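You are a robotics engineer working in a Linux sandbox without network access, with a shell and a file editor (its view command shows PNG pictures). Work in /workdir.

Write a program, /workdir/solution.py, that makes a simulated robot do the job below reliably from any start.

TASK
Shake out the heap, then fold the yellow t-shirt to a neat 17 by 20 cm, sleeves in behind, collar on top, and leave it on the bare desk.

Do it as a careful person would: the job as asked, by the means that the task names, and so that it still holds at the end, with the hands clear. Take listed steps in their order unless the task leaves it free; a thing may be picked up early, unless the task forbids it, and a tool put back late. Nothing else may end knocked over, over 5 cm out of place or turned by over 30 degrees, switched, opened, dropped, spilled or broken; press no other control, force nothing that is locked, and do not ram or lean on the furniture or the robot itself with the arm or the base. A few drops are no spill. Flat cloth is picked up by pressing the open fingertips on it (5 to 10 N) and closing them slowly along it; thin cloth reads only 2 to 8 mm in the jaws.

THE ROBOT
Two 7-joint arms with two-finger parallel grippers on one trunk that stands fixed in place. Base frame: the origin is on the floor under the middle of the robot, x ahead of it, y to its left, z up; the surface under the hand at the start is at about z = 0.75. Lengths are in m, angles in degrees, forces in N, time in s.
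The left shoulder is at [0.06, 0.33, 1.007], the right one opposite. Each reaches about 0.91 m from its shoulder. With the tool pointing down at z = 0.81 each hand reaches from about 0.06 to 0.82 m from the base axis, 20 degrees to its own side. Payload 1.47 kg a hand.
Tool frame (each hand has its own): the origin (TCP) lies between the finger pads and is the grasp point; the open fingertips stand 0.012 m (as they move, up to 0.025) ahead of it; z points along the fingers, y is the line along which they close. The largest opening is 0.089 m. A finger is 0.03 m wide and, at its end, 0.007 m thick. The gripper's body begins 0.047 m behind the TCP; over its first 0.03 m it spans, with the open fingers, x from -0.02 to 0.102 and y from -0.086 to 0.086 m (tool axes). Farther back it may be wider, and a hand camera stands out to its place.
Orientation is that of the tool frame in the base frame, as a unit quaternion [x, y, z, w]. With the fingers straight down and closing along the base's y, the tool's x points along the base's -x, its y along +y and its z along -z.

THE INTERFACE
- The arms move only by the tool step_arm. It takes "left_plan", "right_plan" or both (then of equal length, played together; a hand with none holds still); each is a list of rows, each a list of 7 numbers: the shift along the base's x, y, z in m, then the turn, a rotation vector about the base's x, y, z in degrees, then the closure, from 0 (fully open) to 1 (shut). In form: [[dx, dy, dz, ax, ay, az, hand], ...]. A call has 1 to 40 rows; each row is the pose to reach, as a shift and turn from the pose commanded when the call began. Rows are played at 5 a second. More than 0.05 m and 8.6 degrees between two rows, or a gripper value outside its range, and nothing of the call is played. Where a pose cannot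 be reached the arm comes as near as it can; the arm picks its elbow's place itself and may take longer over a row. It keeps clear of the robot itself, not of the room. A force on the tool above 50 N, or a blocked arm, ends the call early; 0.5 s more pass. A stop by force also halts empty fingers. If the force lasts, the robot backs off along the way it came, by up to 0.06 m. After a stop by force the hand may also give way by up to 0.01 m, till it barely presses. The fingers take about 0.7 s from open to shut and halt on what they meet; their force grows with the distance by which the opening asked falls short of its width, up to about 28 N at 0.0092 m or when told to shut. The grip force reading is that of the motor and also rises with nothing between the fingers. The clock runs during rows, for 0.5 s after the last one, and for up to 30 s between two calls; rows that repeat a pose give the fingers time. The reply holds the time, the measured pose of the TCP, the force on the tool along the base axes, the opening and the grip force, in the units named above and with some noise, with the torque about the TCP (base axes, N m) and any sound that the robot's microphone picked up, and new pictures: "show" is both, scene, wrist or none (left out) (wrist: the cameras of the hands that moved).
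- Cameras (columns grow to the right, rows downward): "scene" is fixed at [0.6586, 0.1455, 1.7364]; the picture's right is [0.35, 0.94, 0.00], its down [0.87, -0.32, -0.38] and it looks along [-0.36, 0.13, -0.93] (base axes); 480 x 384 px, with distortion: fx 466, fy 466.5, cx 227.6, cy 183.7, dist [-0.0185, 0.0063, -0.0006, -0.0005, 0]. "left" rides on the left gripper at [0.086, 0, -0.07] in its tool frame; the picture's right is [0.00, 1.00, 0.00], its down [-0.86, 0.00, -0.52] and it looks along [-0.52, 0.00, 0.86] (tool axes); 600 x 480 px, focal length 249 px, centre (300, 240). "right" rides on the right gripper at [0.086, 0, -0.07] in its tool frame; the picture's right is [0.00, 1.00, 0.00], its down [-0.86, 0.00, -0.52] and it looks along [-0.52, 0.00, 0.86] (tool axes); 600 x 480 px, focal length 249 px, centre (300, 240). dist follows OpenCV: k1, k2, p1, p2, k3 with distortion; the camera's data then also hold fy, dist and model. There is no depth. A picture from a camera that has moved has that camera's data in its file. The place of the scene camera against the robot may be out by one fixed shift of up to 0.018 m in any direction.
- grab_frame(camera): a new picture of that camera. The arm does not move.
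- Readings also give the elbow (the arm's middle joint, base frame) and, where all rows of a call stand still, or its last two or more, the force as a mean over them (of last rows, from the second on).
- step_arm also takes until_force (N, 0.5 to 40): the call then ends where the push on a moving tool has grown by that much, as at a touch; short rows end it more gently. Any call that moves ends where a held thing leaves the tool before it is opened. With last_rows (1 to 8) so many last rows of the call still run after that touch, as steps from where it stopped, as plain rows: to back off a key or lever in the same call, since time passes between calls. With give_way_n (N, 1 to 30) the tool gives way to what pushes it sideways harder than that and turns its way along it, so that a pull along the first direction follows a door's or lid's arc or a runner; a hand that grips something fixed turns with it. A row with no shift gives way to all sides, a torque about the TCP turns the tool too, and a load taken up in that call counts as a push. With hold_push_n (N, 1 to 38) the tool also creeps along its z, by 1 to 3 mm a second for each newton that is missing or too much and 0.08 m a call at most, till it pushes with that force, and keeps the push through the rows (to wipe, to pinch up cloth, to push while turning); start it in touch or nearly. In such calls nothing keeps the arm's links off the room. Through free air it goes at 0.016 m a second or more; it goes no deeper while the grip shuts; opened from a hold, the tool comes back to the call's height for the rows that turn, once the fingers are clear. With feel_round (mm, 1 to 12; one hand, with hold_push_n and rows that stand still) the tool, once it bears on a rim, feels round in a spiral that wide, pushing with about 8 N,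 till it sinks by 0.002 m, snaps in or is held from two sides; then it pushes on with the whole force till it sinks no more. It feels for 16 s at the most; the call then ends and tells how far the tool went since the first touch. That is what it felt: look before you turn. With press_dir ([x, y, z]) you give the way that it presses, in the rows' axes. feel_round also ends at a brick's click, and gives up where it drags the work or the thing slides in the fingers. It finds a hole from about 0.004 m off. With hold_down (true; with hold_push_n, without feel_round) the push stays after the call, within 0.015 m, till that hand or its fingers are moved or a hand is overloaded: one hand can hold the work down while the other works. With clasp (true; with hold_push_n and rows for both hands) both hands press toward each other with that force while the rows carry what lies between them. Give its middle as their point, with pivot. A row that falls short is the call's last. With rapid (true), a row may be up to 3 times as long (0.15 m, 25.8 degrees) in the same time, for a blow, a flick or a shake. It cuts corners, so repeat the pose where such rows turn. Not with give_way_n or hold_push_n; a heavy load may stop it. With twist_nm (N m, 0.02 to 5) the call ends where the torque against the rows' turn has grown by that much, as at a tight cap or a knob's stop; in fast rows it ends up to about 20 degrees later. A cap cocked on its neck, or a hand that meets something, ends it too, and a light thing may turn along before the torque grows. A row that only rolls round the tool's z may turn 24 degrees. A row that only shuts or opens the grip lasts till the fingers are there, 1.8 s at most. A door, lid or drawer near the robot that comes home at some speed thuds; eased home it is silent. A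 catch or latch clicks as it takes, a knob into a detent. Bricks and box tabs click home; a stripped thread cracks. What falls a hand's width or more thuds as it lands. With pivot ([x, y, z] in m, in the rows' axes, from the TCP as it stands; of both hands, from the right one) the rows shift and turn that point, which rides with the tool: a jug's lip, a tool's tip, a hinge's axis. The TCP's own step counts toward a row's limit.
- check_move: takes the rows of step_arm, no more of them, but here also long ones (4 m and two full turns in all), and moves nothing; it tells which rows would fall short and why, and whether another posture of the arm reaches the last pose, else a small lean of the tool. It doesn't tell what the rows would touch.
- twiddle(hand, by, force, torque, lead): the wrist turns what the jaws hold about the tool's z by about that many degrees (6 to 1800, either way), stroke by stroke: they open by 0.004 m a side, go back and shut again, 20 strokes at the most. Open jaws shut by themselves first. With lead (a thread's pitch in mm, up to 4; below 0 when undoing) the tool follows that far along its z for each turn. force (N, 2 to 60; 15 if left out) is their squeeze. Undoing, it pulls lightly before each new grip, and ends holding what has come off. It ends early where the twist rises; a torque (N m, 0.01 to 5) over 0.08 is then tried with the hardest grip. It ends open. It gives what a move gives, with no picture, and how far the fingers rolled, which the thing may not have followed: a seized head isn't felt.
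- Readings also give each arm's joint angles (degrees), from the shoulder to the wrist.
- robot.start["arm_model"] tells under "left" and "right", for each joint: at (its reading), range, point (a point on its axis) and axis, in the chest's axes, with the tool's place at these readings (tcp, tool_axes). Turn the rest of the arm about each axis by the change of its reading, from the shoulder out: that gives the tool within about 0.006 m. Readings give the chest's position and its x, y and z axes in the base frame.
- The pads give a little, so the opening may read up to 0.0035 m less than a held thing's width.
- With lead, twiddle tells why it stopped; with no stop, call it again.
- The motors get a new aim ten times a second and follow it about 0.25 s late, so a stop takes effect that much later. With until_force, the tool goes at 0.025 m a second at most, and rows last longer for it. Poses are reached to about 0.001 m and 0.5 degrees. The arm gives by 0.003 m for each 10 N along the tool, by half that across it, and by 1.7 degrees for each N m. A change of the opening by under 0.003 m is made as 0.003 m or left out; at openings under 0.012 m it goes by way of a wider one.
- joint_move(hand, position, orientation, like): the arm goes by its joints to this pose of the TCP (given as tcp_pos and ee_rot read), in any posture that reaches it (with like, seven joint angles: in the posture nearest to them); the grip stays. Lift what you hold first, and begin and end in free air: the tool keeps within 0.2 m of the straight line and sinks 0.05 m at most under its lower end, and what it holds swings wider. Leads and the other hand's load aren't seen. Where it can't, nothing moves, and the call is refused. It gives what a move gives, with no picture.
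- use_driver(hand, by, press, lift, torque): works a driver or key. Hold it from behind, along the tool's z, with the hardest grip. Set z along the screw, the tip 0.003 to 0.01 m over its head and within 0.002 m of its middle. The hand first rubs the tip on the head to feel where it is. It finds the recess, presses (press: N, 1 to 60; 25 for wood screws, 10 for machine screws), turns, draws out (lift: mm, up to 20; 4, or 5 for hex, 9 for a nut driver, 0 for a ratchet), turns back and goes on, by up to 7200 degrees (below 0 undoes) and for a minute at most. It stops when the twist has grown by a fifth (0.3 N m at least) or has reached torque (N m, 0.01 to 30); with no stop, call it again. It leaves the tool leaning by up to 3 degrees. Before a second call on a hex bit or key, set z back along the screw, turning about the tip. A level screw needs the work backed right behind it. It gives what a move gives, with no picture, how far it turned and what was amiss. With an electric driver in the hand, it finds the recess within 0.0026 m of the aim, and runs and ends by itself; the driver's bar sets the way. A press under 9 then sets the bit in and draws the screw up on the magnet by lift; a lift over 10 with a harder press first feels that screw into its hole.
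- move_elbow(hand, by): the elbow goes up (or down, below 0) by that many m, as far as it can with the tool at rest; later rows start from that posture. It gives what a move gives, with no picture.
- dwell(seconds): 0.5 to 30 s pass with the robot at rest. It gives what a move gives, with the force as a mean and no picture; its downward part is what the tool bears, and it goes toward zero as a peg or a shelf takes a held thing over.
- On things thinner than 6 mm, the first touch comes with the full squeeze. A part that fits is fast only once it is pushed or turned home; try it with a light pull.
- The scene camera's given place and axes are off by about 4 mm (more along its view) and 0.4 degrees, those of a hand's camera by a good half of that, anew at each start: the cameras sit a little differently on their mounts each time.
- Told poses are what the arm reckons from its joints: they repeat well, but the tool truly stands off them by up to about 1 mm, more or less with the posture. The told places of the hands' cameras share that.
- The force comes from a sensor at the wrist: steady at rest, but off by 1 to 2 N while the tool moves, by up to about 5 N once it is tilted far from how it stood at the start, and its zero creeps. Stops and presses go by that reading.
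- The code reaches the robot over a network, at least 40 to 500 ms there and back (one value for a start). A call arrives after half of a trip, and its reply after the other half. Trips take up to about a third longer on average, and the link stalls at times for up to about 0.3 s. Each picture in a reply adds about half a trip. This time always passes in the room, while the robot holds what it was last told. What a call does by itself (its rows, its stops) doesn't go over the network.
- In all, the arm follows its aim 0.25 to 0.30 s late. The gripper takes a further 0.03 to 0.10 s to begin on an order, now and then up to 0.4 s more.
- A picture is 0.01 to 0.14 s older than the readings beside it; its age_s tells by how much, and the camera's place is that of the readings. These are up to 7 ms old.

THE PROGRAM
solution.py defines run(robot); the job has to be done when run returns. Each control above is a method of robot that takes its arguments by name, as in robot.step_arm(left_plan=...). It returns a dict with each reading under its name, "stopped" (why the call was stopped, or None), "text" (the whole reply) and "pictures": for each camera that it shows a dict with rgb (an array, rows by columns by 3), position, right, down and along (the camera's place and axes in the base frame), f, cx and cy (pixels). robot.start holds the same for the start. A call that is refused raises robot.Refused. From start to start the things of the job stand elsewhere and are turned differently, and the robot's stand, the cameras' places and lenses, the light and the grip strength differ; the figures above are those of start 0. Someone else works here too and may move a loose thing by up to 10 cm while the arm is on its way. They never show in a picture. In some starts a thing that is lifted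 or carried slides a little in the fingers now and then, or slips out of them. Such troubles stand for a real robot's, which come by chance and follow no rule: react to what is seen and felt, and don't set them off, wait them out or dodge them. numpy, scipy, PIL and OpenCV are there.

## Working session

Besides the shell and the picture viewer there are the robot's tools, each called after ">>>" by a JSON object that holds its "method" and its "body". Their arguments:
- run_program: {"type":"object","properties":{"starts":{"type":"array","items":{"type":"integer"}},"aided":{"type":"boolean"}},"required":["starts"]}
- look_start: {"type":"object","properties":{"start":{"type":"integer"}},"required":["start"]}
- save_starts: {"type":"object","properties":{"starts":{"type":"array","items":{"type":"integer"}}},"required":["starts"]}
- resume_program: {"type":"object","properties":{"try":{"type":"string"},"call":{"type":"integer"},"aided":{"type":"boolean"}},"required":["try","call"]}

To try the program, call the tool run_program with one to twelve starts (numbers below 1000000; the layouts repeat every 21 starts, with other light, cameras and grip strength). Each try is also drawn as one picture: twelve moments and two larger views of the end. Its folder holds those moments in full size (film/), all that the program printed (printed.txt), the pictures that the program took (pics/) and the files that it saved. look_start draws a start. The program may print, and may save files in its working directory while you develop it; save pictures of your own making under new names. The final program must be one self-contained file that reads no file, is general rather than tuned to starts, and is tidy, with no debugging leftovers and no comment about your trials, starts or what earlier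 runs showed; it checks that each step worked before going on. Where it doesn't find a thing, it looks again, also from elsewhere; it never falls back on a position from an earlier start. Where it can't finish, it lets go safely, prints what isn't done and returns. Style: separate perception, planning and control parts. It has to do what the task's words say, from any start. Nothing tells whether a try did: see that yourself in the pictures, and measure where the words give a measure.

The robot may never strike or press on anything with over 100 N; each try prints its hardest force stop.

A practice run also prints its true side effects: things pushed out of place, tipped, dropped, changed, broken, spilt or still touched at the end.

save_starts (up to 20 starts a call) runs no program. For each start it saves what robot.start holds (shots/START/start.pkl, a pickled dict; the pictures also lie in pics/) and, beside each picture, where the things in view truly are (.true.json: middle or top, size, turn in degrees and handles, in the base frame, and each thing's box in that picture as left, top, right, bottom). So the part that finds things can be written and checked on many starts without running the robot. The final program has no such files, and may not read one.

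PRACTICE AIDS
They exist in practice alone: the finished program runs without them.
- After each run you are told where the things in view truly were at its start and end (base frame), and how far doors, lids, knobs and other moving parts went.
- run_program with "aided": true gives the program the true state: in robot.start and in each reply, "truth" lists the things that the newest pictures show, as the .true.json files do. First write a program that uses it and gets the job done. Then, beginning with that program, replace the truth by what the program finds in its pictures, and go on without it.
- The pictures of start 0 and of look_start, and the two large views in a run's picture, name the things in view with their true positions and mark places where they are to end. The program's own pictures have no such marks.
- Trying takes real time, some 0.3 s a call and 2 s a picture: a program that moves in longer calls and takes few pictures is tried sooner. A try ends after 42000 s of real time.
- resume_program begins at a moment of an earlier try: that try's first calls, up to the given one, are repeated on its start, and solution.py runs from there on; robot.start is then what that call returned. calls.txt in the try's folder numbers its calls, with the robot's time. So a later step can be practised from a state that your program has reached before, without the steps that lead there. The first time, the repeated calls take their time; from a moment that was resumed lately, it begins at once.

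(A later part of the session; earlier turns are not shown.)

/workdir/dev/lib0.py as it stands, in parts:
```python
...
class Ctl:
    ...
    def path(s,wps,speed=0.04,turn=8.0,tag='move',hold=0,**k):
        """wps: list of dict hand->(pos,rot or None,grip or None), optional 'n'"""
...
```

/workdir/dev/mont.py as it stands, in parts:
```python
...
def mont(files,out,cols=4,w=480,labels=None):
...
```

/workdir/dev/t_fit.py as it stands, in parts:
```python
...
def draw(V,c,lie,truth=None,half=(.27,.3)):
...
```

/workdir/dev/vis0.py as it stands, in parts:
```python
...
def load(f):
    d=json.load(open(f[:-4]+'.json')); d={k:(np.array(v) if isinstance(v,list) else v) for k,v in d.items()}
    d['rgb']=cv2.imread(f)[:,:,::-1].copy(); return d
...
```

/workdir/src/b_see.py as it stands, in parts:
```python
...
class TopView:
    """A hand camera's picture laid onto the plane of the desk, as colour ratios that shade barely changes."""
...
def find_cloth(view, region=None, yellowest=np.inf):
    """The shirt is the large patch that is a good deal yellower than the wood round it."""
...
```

```bash
cd /workdir; cat dev/devhook.py dev/variants.py dev/wrap.py dev/build.sh dev/fin.py dev/folds.py dev/rows.py dev/story.py; ls runs | grep 027; ls runs/027_start640
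```

```text
import time,os,pickle,traceback,builtins,numpy as np
T0=time.time()
def log(*a):
    with open('log.txt','a') as f: builtins.print(*a,file=f)
def startno(): return int(os.getcwd().split('start')[-1].split('_')[0])
def runno(): return int(os.path.basename(os.getcwd()).split('_')[0])
class Spy:
    """wraps robot, logs every call"""
    def __init__(s,r): s._r=r; s.start=r.start; s.Refused=r.Refused; s.truth={}; s.n=0; s._see(r.start)
    def _see(s,r):
        for t in r.get('truth') or []: s.truth[t['name']]=t
    @property
    def shirt(s): return s.truth.get('yellow t-shirt')
    def __getattr__(s,k):
        f=getattr(s._r,k)
        def g(**kw):
            r=f(**kw); s.n+=1; s._see(r)
            who=[x.name for x in traceback.extract_stack()[:-1] if x.filename.endswith('solution.py') or 'exp' in x.filename]
            if 'left_tcp_pos' in r and k!='grab_frame':
                log(f"#{s.n} [{time.time()-T0:.0f}] t={r['time_s']} {'/'.join(who[-4:-1])}",*[f"{h[0]}:{r[h+'_tcp_pos']} F{r[h+'_wrist_force']} w{r[h+'_gripper_width']} g{r[h+'_grip_force']} q{[round(x) for x in r[h+'_joint angles']]}" for h in ('left','right') if h+'_plan' in kw or kw.get('hand')==h])
                ex=[l for l in r['text'].split('\n') if l.strip() and not l.startswith(('left_','right_','chest','time_s','left joints','right joints','hardest press','stops so far')) and 'as much as was asked' not in l]
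                if ex: log('   TEXT',[e[:300] for e in ex])
            else:
                log(f"#{s.n} {k} {kw.get('camera')}")
            return r
        return g
def guard(f,robot):
    try: f(Spy(robot))
    except Exception: log(traceback.format_exc()); builtins.print('EXC',traceback.format_exc().strip().split('\n')[-1][:150])
CEN={0:(.515,.094),1:(.515,-.106),2:(.515,-.106),5:(.465,.244),7:(.615,.094),8:(.415,.194),10:(.715,-.106),11:(.515,.294),13:(.565,.144),14:(.515,-.006),15:(.565,-.056),16:(.565,-.056),17:(.665,-.056),18:(.565,-.106)}
def known_desk(G,n=None):
    cx,cy=CEN.get((startno() if n is None else n)%21,(.665,-.156)); D=G['Desk'].__new__(G['Desk']); D.near,D.far,D.left=cx-.223,cx+.223,cy+.64
    x,y=np.moveaxis(G['to_desk'](np.moveaxis(np.indices(G['GRID_SHAPE']),0,-1)),-1,0); u,v=x-D.near,y-cy
    D.surround=(x>D.near-.07)&(x<D.far+.02)&(y<D.left)
    t=(y>D.left)|(v<-.4)|((u>.285)&(v<-.08)); D.clearance=G['DistanceField'](t,G['GRID_CORNER'])
    D.bareness=G['DistanceField'](t|((np.hypot(u-.425,v-.095)<.035)&(u<.44)),G['GRID_CORNER']); return D
class TimeUp(BaseException): pass
def wrap(G,run,robot):
    S=Spy(robot); st=dict(k=0,tag='survey'); Job,Handler,Hands=G['Job'],G['Handler'],G['Hands']
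    import importlib,variants; importlib.reload(variants); log('VARIANT',variants.setup(G,startno(),runno()))
    if not hasattr(Hands,'_pic'):
        Hands._pic=Hands.picture; Job._orig={n:getattr(Job,n) for n in ('shake_out','lay_by_sleeves','draw_out','fold','fold_flap','fold_across','choose','fault_of')}
    def picture(self,hand):
        p=Hands._pic(self,hand); st['k']+=1
        pickle.dump((p,S.shirt,S.n),open(f"look{st['k']:02d}_{st['tag']}.pkl",'wb')); log('LOOK',st['k'],st['tag'],'call',S.n); return p
    Hands.picture=picture
    def patch(n):
        f=Job._orig[n]
        def g(self,*a):
            t=self.hands.reading['time_s']
            if n=='choose':
                s=a[0]; log('SHEET a%.0f'%(s.cloth.area*1e3),'lie',s.lie and round(s.lie.error*1e3,1),'hem',s.hem and round(s.hem.error*1e3,1),'front',s.front_up,'print %.0f'%(s.cloth.print_area*1e4))
                if t-robot.start['time_s']>variants.LIMIT: raise TimeUp
            elif n=='fold_across':
                c,l=a; o=l.own(c.points); log('NOTE edges',*[ '/'.join('%.0f'%(1e3*x) for x in np.percentile(o[np.abs(o[:,0]-q)<.004,1],[0,100])) for q in np.arange(.02,.33,.05)]); log('STEP',n,t); st['tag']='X'
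            elif n=='fault_of':
                log('PACKAGE',*['%s=%.3f'%(k[:4],v) for k,v in vars(a[0]).items() if k not in ('cloth','lie')])
            else:
                log('STEP',n,t,*[x for x in a if isinstance(x,(str,int))],*[np.round(x,3) for x in a if type(x)==tuple]); st['tag']={'shake_out':'S1','lay_by_sleeves':'S2','draw_out':'S3','fold':'F','fold_flap':'F','fold_across':'X'}[n]
            r=f(self,*a)
            if n=='fault_of': log('FAULT',r,t)
            return r
        setattr(Job,n,g)
    for n in Job._orig: patch(n)
    if robot.start['time_s']>1:
        G.setdefault('_survey',G['survey']); G['survey']=lambda hands:(known_desk(G),type('C',(),dict(centre=None)))
        if not hasattr(Job,'_init'): Job._init=Job.__init__
        def init(self,r):
            Job._init(self,r); self.place=self.plan.spot.middle; self.steps=[self.shake_out]; variants.resumed(G,self,runno())
        Job.__init__=init
    def quiet(*a):
        if str(a[0]).startswith('NOTE'): return log(*a)
        log('PRINT',*a)
        if not str(a[0]).startswith('Setback'): builtins.print(*a)
    G['print']=quiet
    try: run(S)
    except TimeUp: log('TIMEUP'); builtins.print('time up')
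    except Exception: log(traceback.format_exc()); builtins.print('EXC',traceback.format_exc().strip().split('\n')[-1][:150])
LIMIT=300
def setup(G,n,run):
    G['MOST_FOLDINGS']=1
    return run
def resumed(G,job,run):
    def go():
        job.place=job.handler.look(job.plan.spot.middle,.32).centre
        return job.finish(job.plan.spot)
    job.run=go


import sys; sys.path.insert(0,'/workdir/dev')
import devhook
_run=run
def run(robot): devhook.wrap(globals(),_run,robot)
cd /workdir; cat src/a_head.py src/b_see.py src/b_fit.py src/c_plan.py src/d_ctl.py "$@" > solution.py
"""enlarged final looks: python3 dev/fin.py run width [starts]"""
import sys,glob,pickle; sys.path.insert(0,'dev')
from seq import *
ims=[];L=[]
for run in sys.argv[1].split(','):
  for d in sorted(glob.glob(f'runs/{run}*')):
    if len(sys.argv)>3 and d.split('start')[1] not in sys.argv[3].split(','): continue
    t=open(d+'/log.txt').read()
    import re
    for m in re.finditer(r'LOOK (\d+) \S+ call \d+\n(?:(?:#|NOTE|   TEXT).*\n)*PACKAGE',t):
        f=glob.glob(d+'/look%02d*'%int(m[1]))[0]; pic,T,n=pickle.load(open(f,'rb')); V=TopView(pic,.012); c=find_cloth(V)
        ims.append(cv2.resize(draw(V,c,None,T,(.135,.135)),None,fx=2,fy=2,interpolation=cv2.INTER_CUBIC)); L.append(d[5:8]+' '+d.split('start')[1]+'/'+m[1])
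w=int(sys.argv[2]); mont(ims,'dev/m1.png',min(len(ims),1900//w),w,L)
"""per fold: long package before the cross fold, and the final look. python3 dev/folds.py runs width [starts]"""
import sys,glob,pickle,re; sys.path.insert(0,'dev')
from seq import *
ims=[];L=[]
for run in sys.argv[1].split(','):
  for d in sorted(glob.glob(f'runs/{run}*')):
    if len(sys.argv)>3 and d.split('start')[1] not in sys.argv[3].split(','): continue
    t=open(d+'/log.txt').read(); ld=lambda k:pickle.load(open(glob.glob(d+'/look%02d*'%k)[0],'rb'))
    for m in re.finditer(r'LOOK (\d+) \S+ call \d+\nNOTE drawn',t):
        k=int(m[1]); row=[]
        for j,half in ((k-1,(.2,.115)),(k+1,(.135,.135))):
            try: pic,T,n=ld(j)
            except IndexError: continue
            V=TopView(pic,.012); c=find_cloth(V); im=draw(V,c,None,T,half); row.append(cv2.resize(im,(int(400*half[1]/half[0]),400),interpolation=cv2.INTER_CUBIC))
        if len(row)==2: ims.append(np.hstack(row)); L.append(d[5:8]+' '+d.split('start')[1]+'/'+m[1])
w=int(sys.argv[2]); mont(ims,'dev/m1.png',min(len(ims),1900//w),w,L)
"""one row of state looks per start: python3 dev/rows.py run width starts"""
import sys,glob,re; sys.path.insert(0,'dev')
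from seq import *
run,w=sys.argv[1],int(sys.argv[2]); rows=[]
for d in sorted(glob.glob(f'runs/{run}*')):
    n=d.split('start')[1]
    if sys.argv[3]!='all' and n not in sys.argv[3].split(','): continue
    txt=open(d+'/log.txt').read(); state={int(m) for m in re.findall(r'LOOK (\d+) \S+ call \d+\n(?:#.*\n)*SHEET',txt)}
    fs=[f for f in sorted(glob.glob(d+'/look*.pkl')) if 'survey' not in f and int(f.split('look')[1][:2]) in state]
    rows.append([(tile(f,(.22,.28)),n+'/'+f.split('look')[1][:-4]) for f in fs])
cols=max(map(len,rows)); z=np.zeros_like(rows[0][0][0]); cells=sum([r+[(z,'')]*(cols-len(r)) for r in rows],[])
mont([c[0] for c in cells],'dev/m1.png',cols,w,[c[1] for c in cells])
import sys,glob,re
for d in sorted(glob.glob(f'runs/{sys.argv[1]}*')):
    out=[]; k=0
    for l in open(d+'/log.txt'):
        w=l.split()
        if not w or l[0]=='#': continue
        if w[0]=='LOOK': k=int(w[1])
        elif w[0]=='VARIANT': out.append('V'+''.join(w[1:]))
        elif w[0]=='SHEET': out.append(f"[{k}:{w[1]}"+(f" l{w[3]}" if w[3]!='None' else '')+(f" h{w[5]}" if w[5]!='None' else '')+{'None':'','True':' F','False':' B'}[w[7]]+(' p' if w[9]!='0' else '')+']')
        elif w[0]=='STEP' and w[1]!='fold_flap': out.append({'shake_out':'S1','lay_by_sleeves':'S2','draw_out':'S3','fold':'FOLD','fold_across':'X'}.get(w[1],w[1])+(w[3][0] if len(w)>3 else '')+'@%.0f'%float(w[2]))
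        elif w[0]=='PRINT': out.append('!'+' '.join(w[1:]).replace('Setback: ','')[:60])
        elif w[0] in('PACKAGE','NOTE'): out.append(l.strip()[len(w[0]):])
        elif w[0]=='TEXT' and ('leant' in l or 'short' in l): out.append('T'+l.strip()[6:90])
        elif 'Error' in w[0]: out.append(l.strip()[:80])
    n=int(d.split('start')[1]); print(n,f'L{n%21}',' '.join(out))
027_start630
027_start632
027_start634
027_start635
027_start637
027_start638
027_start640
027_start641
027_start643
027_start644
027_start646
027_start649
calls.txt
film
film.png
log.txt
look01_survey.pkl
look02_survey.pkl
look03_survey.pkl
look04_survey.pkl
look05_S1.pkl
look06_S1.pkl
look07_S1.pkl
look08_S1.pkl
look09_S3.pkl
look10_F.pkl
look11_F.pkl
look12_F.pkl
look13_F.pkl
look14_X.pkl
look15_X.pkl
look16_X.pkl
look17_X.pkl
look18_X.pkl
look19_X.pkl
look20_X.pkl
pics
printed.txt
solution.py
```

```bash
cd /workdir; python3 dev/story.py 027; cat dev/seq.py; cat > dev/xs.py <<'E'
"""all looks from the cross fold on: python3 dev/xs.py run width starts"""
import sys,glob,pickle,re; sys.path.insert(0,'dev')
from seq import *
rows=[]
for d in sorted(glob.glob(f'runs/{sys.argv[1]}*')):
    n=d.split('start')[1]
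    if len(sys.argv)>3 and n not in sys.argv[3].split(','): continue
    fs=sorted(glob.glob(d+'/look*_X.pkl'))[1:5]
    r=[]
    for f in fs:
        pic,T,k=pickle.load(open(f,'rb')); V=TopView(pic,.012); c=find_cloth(V)
        r.append((cv2.resize(draw(V,c,None,T,(.16,.16)),None,fx=2,fy=2,interpolation=cv2.INTER_CUBIC),n+'/'+f.split('look')[1][:2]))
    if r: rows.append(r)
cols=max(map(len,rows)); z=np.zeros_like(rows[0][0][0]); cells=sum([r+[(z,'')]*(cols-len(r)) for r in rows],[])
mont([c[0] for c in cells],'dev/m1.png',cols,int(sys.argv[2]),[c[1] for c in cells])
E
python3 dev/xs.py 027 300
```

```text
630 L0 V27 [4:a25 p] S1l@18 [6:a84 l5.8 F p] S2@72 [7:a93 l5.4 h1.6 B] S3@104 [8:a118 l4.6 h5.0] FOLD@133  edges -65/67 -66/67 -74/72 -75/73 -80/78 -81/81 -78/81 X@218  drawn (array([-5.,  6.]), -4, 3.9) draw 0.12  leng=0.182 widt=0.154 full=0.894 coll=1.000 !Folded to 15.4 by 18.2 cm. !Done: the shirt lies folded on the desk.
632 L2 V27 [4:a25 p] S1l@23 [6:a80 l4.5 B] S1r@93 T'right hand out of reach, approached as far as the arm can: row 15 (row 15: the arm  !a pose was out of reach [7:a80 l4.6] S2@113 [8:a90 l10.4 h1.7 F p] S1l@154 [10:a89 l5.8 h1.6] S3@224 [11:a104 l6.0 h4.0] S3@256 [12:a104 l5.6 h3.0] S2@287 [13:a117 l5.8 h1.5 B]
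634 L4 V27 [4:a23 p] S1l@17 [6:a86 l4.7 F p] S2@72 [7:a90 l5.8 h2.8] S3@102 [8:a118 l5.3 h4.8 B] FOLD@134  edges -75/53 -59/65 -66/69 -74/77 -82/81 -86/85 -87/86 X@234  drawn (array([-2., 10.]), -10, 8.3) draw 0.15  leng=0.191 widt=0.163 full=0.893 coll=1.000 !Folded to 16.3 by 19.1 cm. !Done: the shirt lies folded on the desk.
635 L5 V27 [4:a25 p] S1l@20 !a hand holds no cloth [5:a23 p] S1l@38 [7:a81 l3.8 F p] S2@96 [8:a95 l4.5 h1.5 B] S3@133 [9:a114 l7.5 h2.0] FOLD@170  edges -89/75 -86/80 -85/84 -80/87 -75/88 -84/85 -101/80 X@237  drawn (array([-9., 11.]), -5, 2.0) draw 0.17  leng=0.188 widt=0.178 full=0.876 coll=1.000 !Folded to 17.8 by 18.8 cm. !Done: the shirt lies folded on the desk.
637 L7 V27 [4:a26 p] S1l@18 [7:a83 l3.7 h1.4 F] S1l@120 [9:a85 l4.3 F p] S2@185 [10:a93 h3.7] S3@224 [11:a109 l7.4 h1.9] S3@256 [12:a109 h1.9] S2@289 [13:a109 h1.6]
638 L8 V27 [4:a26 p] S1l@22 [6:a92 l5.0 B] S1r@90 T'right hand out of reach, approached as far as the arm can: row 1 (row 1: the arm is [8:a75 l2.9 F] S2@163 [9:a87 l6.1 h1.2 B] S3@202 [10:a94 h1.9] S3@235 [11:a94 h3.0] S2@265 [12:a93 l3.8 h2.0]
640 L10 V27 [4:a25 p] S1l@21 [6:a85 l5.0 B] S1l@90 [8:a107 h0.6] S3@155 [9:a120 l5.1 h1.7 B] FOLD@188  edges -86/72 -67/79 -74/78 -78/80 -81/81 -82/80 -82/80 X@272  drawn (array([-6.,  3.]), -2, 3.1) draw 0.19  leng=0.189 widt=0.168 full=0.879 coll=0.000 !Folded to 16.8 by 18.9 cm. !Not done: the collar does not lie flat on top.
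641 L11 V27 [4:a26 p] S1l@21 [6:a82 l4.9 F p] S2@89 [7:a96 l6.5 h1.1 B] S3@129 T'right hand out of reach, approached as far as the arm can: row 2 (row 2: the arm is [8:a113 l8.0 h4.2] FOLD@169  edges -81/74 -73/76 -79/80 -82/83 -84/87 -86/89 -91/85 X@240  drawn (array([-5., 29.]), -5, 3.1) draw 0.19  leng=0.193 widt=0.173 full=0.790 coll=0.000 !Folded to 17.3 by 19.3 cm. !Not done: the folded shirt is not a neat 17 by 20 cm.
643 L13 V27 [4:a24 p] S1l@22 [6:a85 l6.9 B] S1l@89 [8:a96 p] S1l@162 [10:a83 l3.3 F p] S2@228 T'right hand out of reach, approached as far as the arm can: row 2 (row 2: the arm is [11:a94 l7.9 h1.5 B] S3@276 [12:a117 l5.4 h2.7]
644 L14 V27 [4:a26 p] S1l@17 [6:a80 l5.0 F p] S2@73 [7:a88 l5.5 h1.5 B] S3@106 [8:a115 l5.5 h2.6] FOLD@133  edges -82/76 -84/80 -84/86 -82/87 -83/89 -89/87 -95/85 X@205  drawn (array([4., 8.]), -4, 1.7) draw 0.09  leng=0.177 widt=0.178 full=0.647 coll=0.000 !Folded to 17.8 by 17.7 cm. !Not done: the folded shirt is not a neat 17 by 20 cm.
646 L16 V27 [4:a25 p] S1l@20 [6:a82 l5.8 F p] S2@85 [7:a88 l6.2 h1.3 B] S3@122 [8:a115 l5.0 h3.3] S2@155 [9:a114 l5.4 h1.3] S3@196 [10:a110 l5.9 h3.4] S2@227 [11:a109 l6.0 h1.6] S3@267 [12:a108 l6.0 h4.4] S1l@300 [14:a71 l3.6 F]
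649 L19 V27 [4:a24 p] S1l@21 [6:a79 l6.6 F p] S2@81 [7:a89 l9.3 h1.7 B] S3@119 [8:a119 l5.4 h3.3] FOLD@148  edges -81/79 -84/84 -82/82 -83/81 -79/83 -78/80 -85/79 X@241  drawn (array([-15.,   6.]), 0, 2.8) draw 0.14 T'left hand out of reach, approached as far as the arm can: row 1 (row 1: the arm is  !a pose was out of reach T'left hand out of reach, approached as far as the arm can: row 2 (row 2: the arm is  T'left hand out of reach, approached as far as the arm can: row 1 (row 1: the arm is  !Not done: the shirt is not folded.
import sys,glob,pickle; sys.path.insert(0,'dev')
from t_fit import *
def tile(f,half=(.24,.27)):
    if f.endswith('png'): return cv2.resize(cv2.imread(f)[0:432,60:540],(540,480))
    pic,T,n=pickle.load(open(f,'rb'))[:3]; V=TopView(pic); c=find_cloth(V)
    return draw(V,c,None,T,half) if c is not None else np.zeros((480,540,3),np.uint8)
if __name__=='__main__':
    cols,w=int(sys.argv[1]),int(sys.argv[2]); fs=[]
    for pat in sys.argv[3:]: fs+=sorted(glob.glob('runs/'+pat))
    mont([tile(f) for f in fs],'dev/m1.png',cols,w,[f[5:8]+f.split('start')[1][:-4] for f in fs])
```

View /workdir/dev/m1.png

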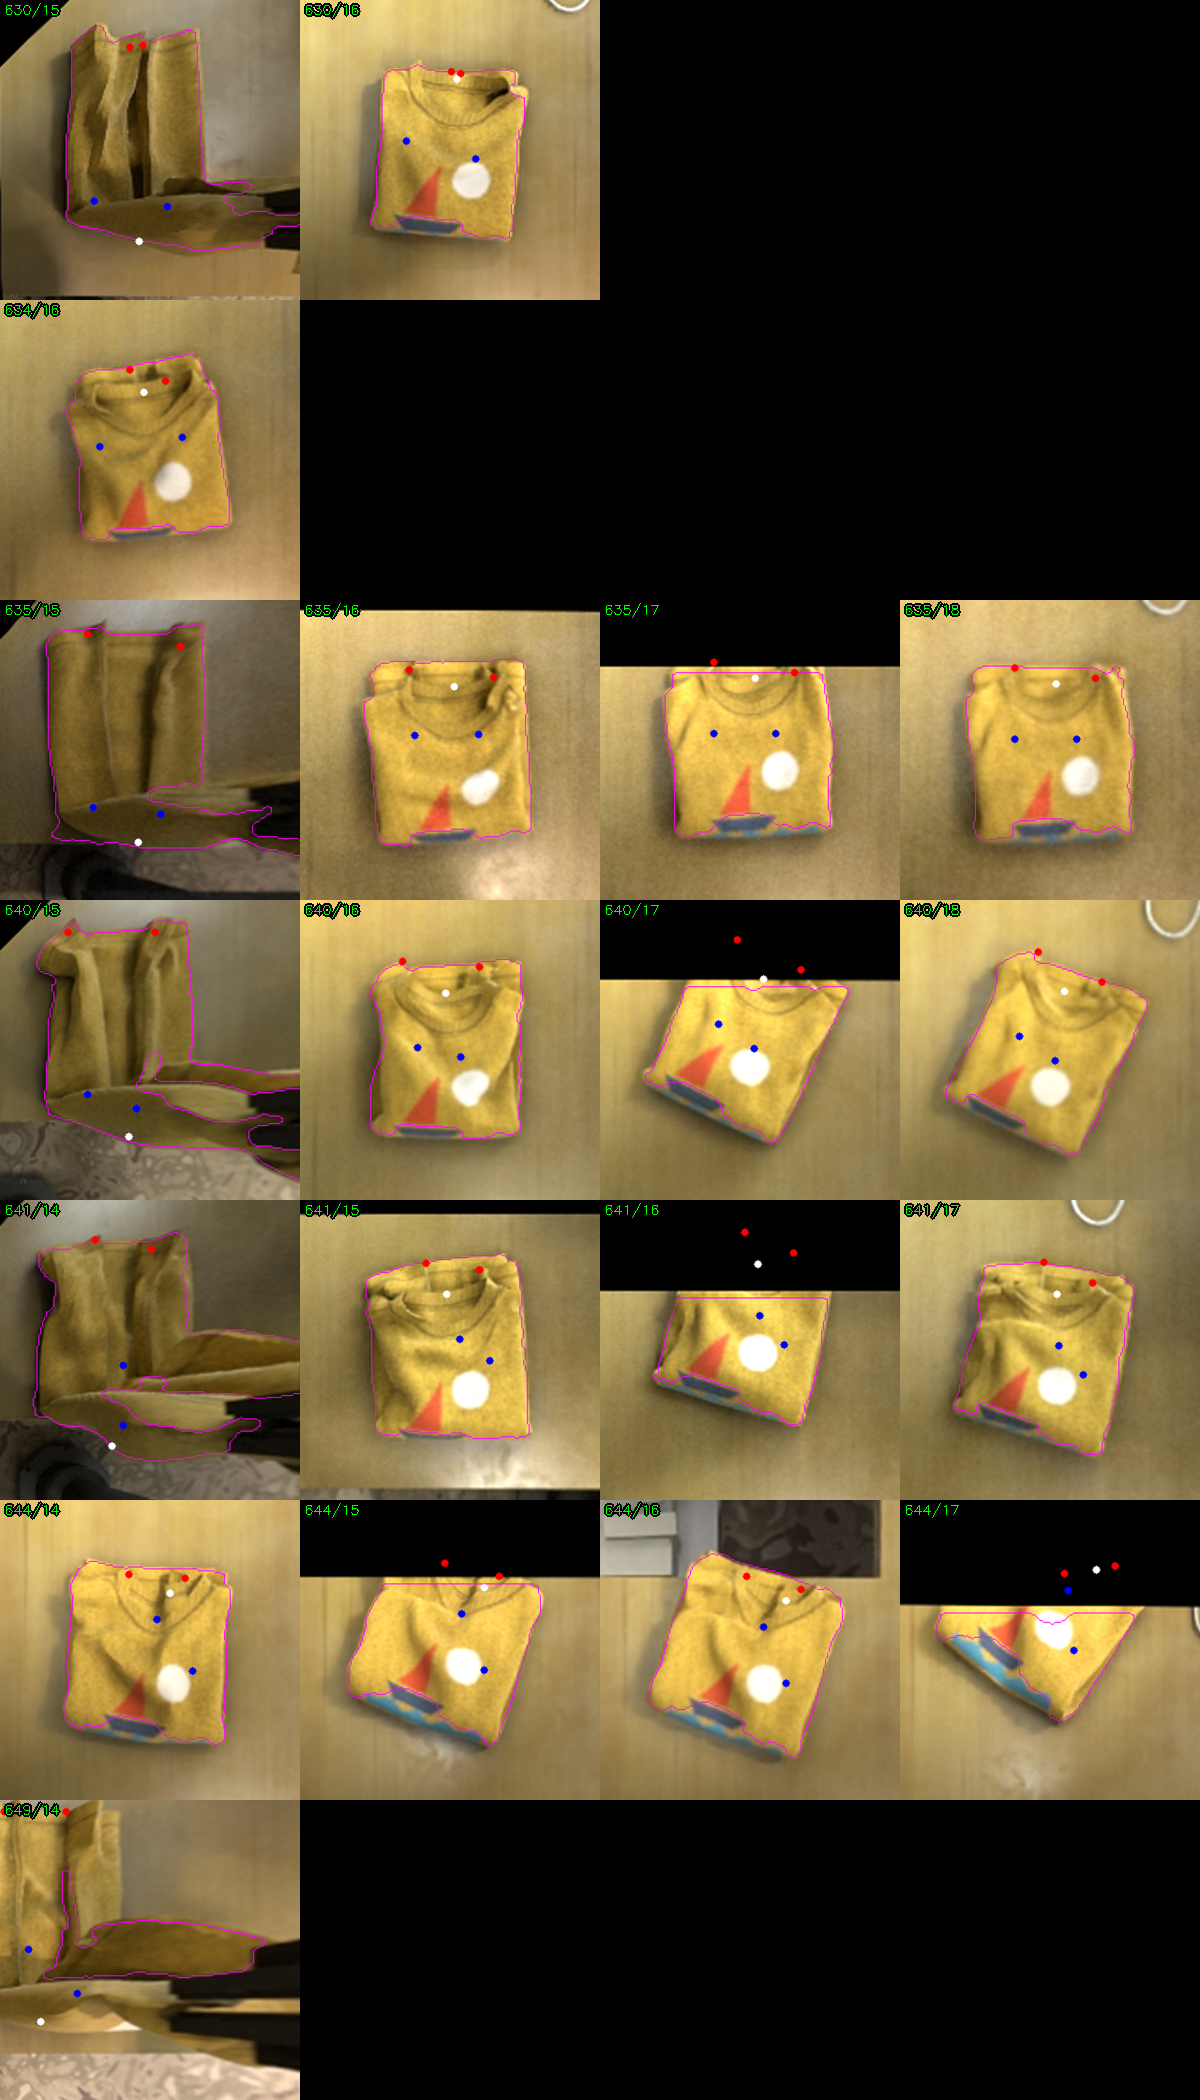

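```bash
cd /workdir; python3 dev/rows.py 027 236 632,637,638,643,646
```

```text
(no output)
```

View /workdir/dev/m1.png

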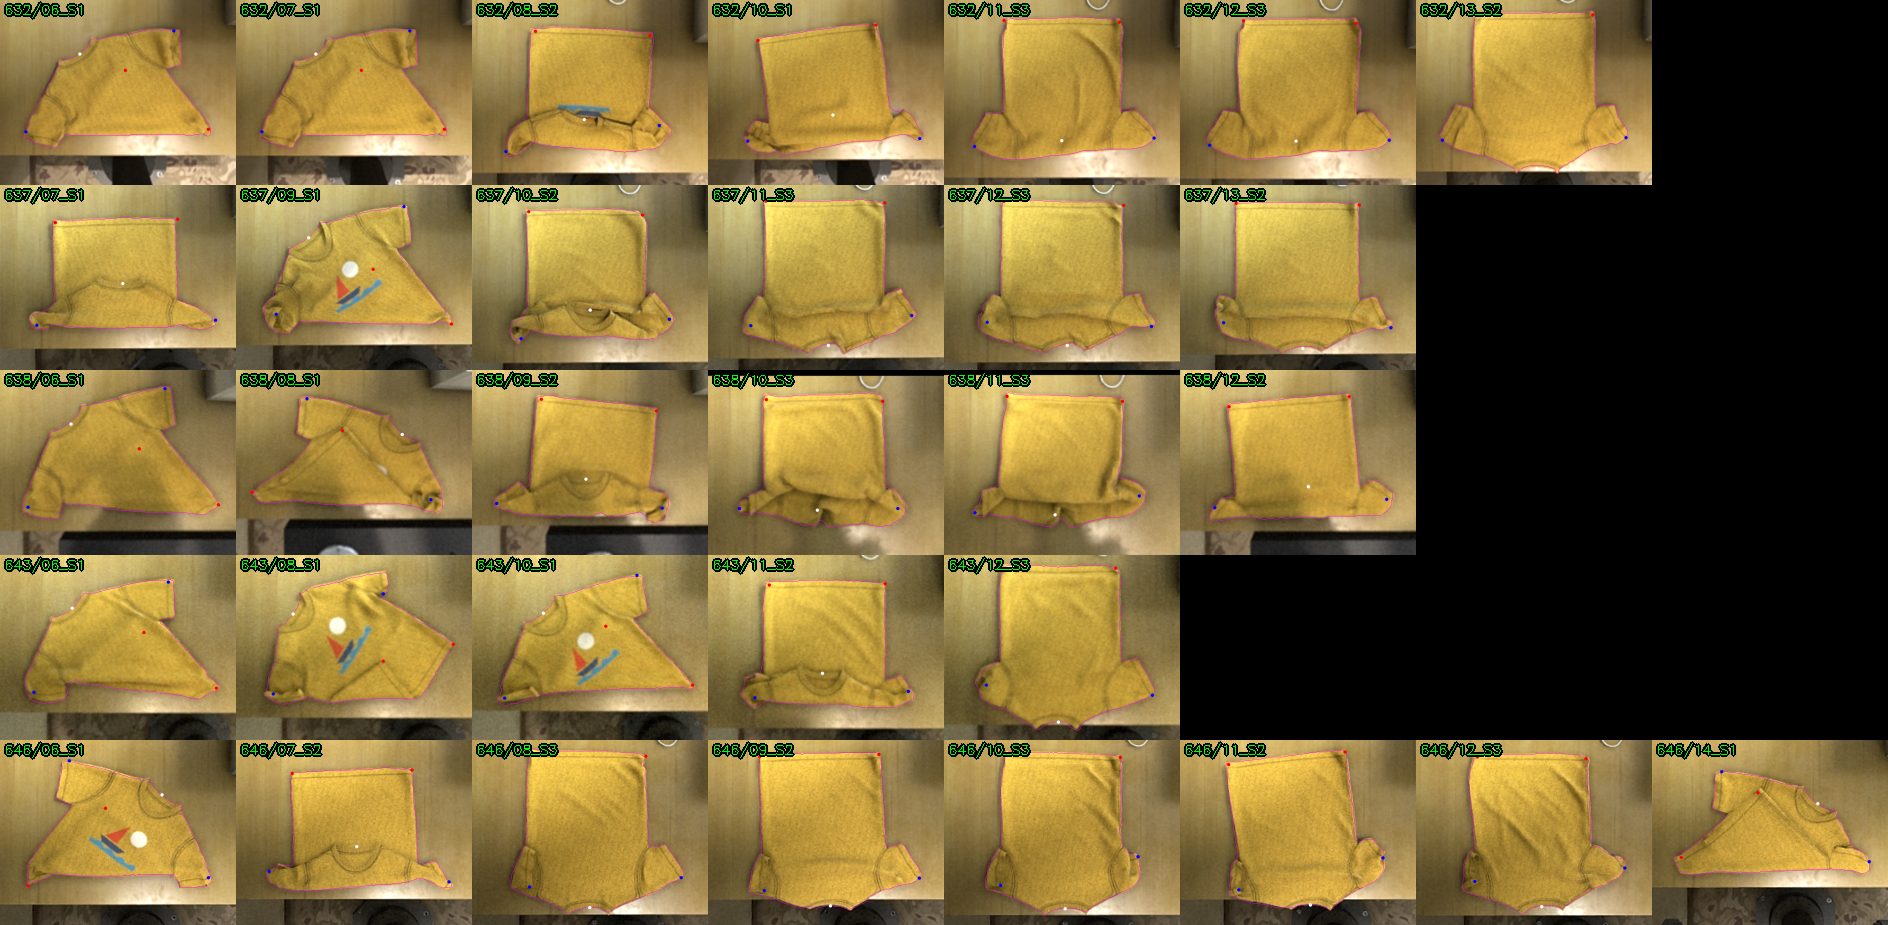

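```bash
cd /workdir; python3 dev/seq.py 3 620 '027_start637/look10*' '027_start637/look11*' '027_start637/look13*' '027_start638/look09*' '027_start638/look10*' '027_start638/look12*' '027_start646/look07*' '027_start646/look08*' '027_start646/look11*'
```

```text
(no output)
```

View /workdir/dev/m1.png

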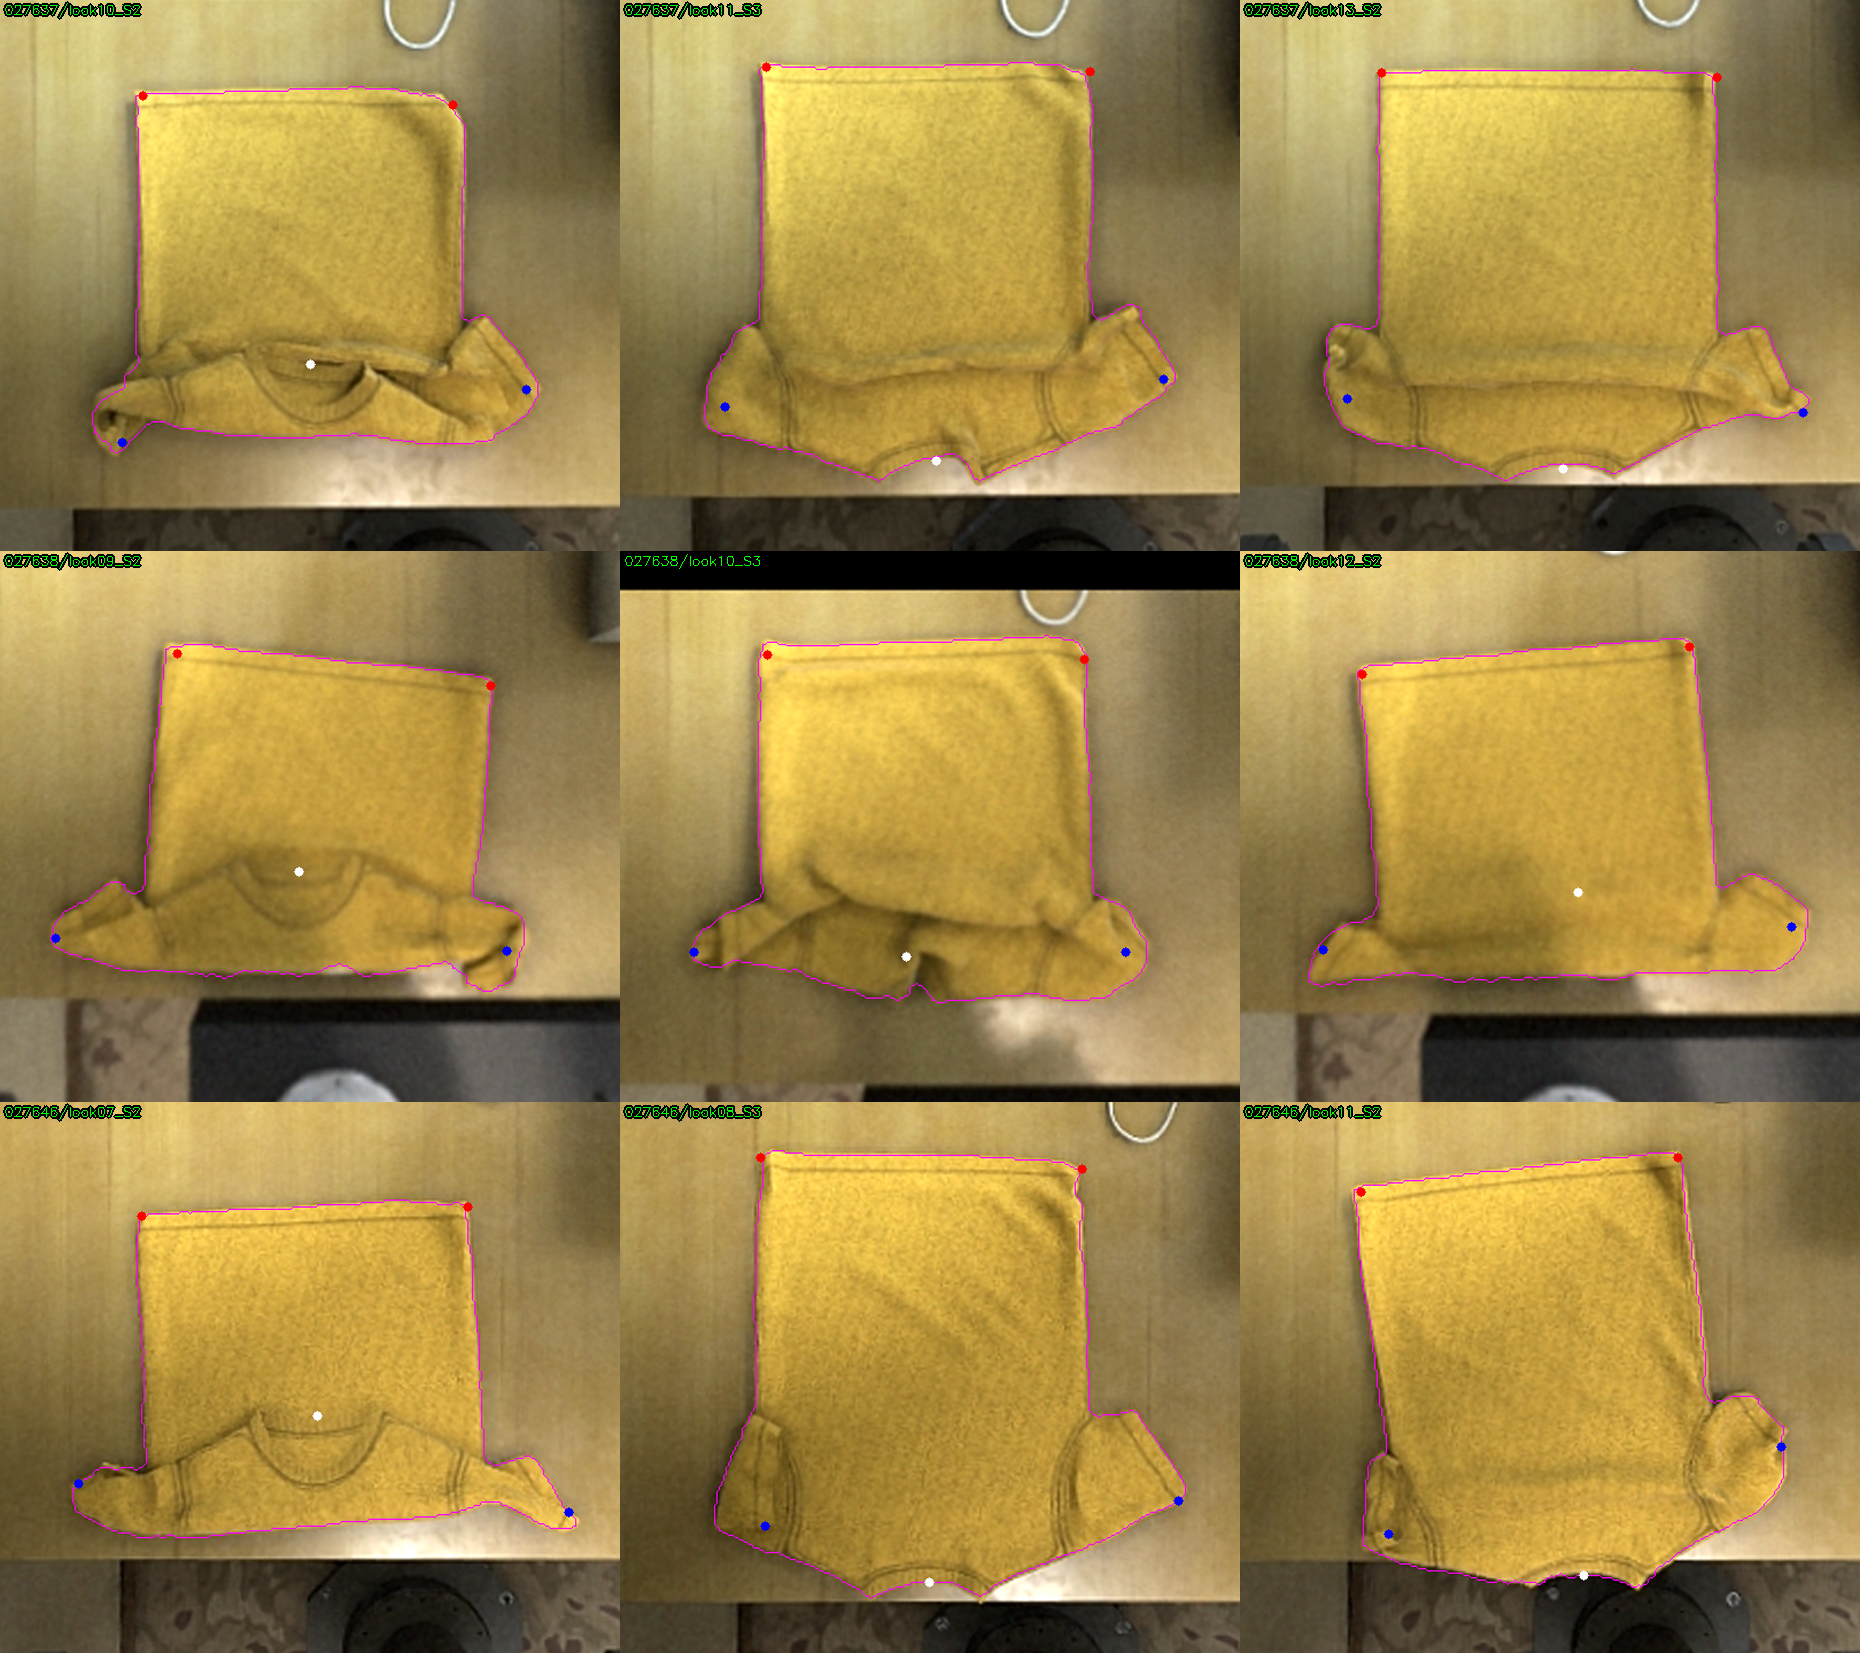

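```bash
cd /workdir; ls runs/027_start638/film
```

```text
00_0s.png
01_19s.png
02_37s.png
03_57s.png
04_75s.png
05_99s.png
06_130s.png
07_156s.png
08_187s.png
09_224s.png
10_270s.png
11_309s.png
```

```bash
cd /workdir; cat dev/frows.py; python3 dev/frows.py 027 236 630,634,640,649; for n in 630 634 640 649; do echo $n; grep 'STEP fold_flap' runs/027_start$n/log.txt | cut -c16-; done
```

```text
"""one row of side-fold looks per fold: python3 dev/frows.py runs width [starts]"""
import sys,glob,re; sys.path.insert(0,'dev')
from seq import *
w=int(sys.argv[2]); rows=[]
for d in sorted(sum([glob.glob(f'runs/{r}*') for r in sys.argv[1].split(',')],[])):
    n=d.split('start')[1]
    if len(sys.argv)>3 and n not in sys.argv[3].split(','): continue
    fs=sorted(glob.glob(d+'/look*.pkl'))
    for i,f in enumerate(fs):
        if f.endswith('_F.pkl'):
            if not fs[i-1].endswith('_F.pkl'): rows.append([fs[i-1]])
            rows[-1].append(f)
rows=[[(tile(f,(.225,.25)),f[5:8]+' '+f.split('start')[1].replace('look','')[:-4]) for f in r] for r in rows]
cols=max(map(len,rows)); z=np.zeros_like(rows[0][0][0]); cells=sum([r+[(z,'')]*(cols-len(r)) for r in rows],[])
mont([c[0] for c in cells],'dev/m1.png',cols,w,[c[1] for c in cells])
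630
133.3 -1 [0.259 0.206] [ 0.279 -0.026]
150.0 1 [0.258 0.209] [ 0.278 -0.029]
166.6 -1 [0.075 0.116] [0.032 0.042]
182.6 -1 [0.055 0.08 ] [0.049 0.042]
202.8 1 [0.074 0.112] [0.031 0.042]
634
133.7 -1 [0.26  0.197] [ 0.28  -0.017]
151.6 1 [0.26  0.212] [ 0.28  -0.032]
168.4 -1 [0.072 0.113] [0.031 0.042]
184.5 1 [0.081 0.108] [0.031 0.042]
207.8 -1 [0.053 0.073] [0.04  0.042]
640
188.1 -1 [0.259 0.179] [0.279 0.001]
212.3 1 [0.257 0.205] [ 0.277 -0.025]
233.4 -1 [0.083 0.102] [0.031 0.042]
251.0 1 [0.074 0.116] [0.033 0.042]
649
148.0 -1 [0.258 0.2  ] [ 0.278 -0.02 ]
167.8 1 [0.259 0.202] [ 0.279 -0.022]
191.0 -1 [0.064 0.103] [0.035 0.042]
212.4 1 [0.059 0.104] [0.031 0.042]
```

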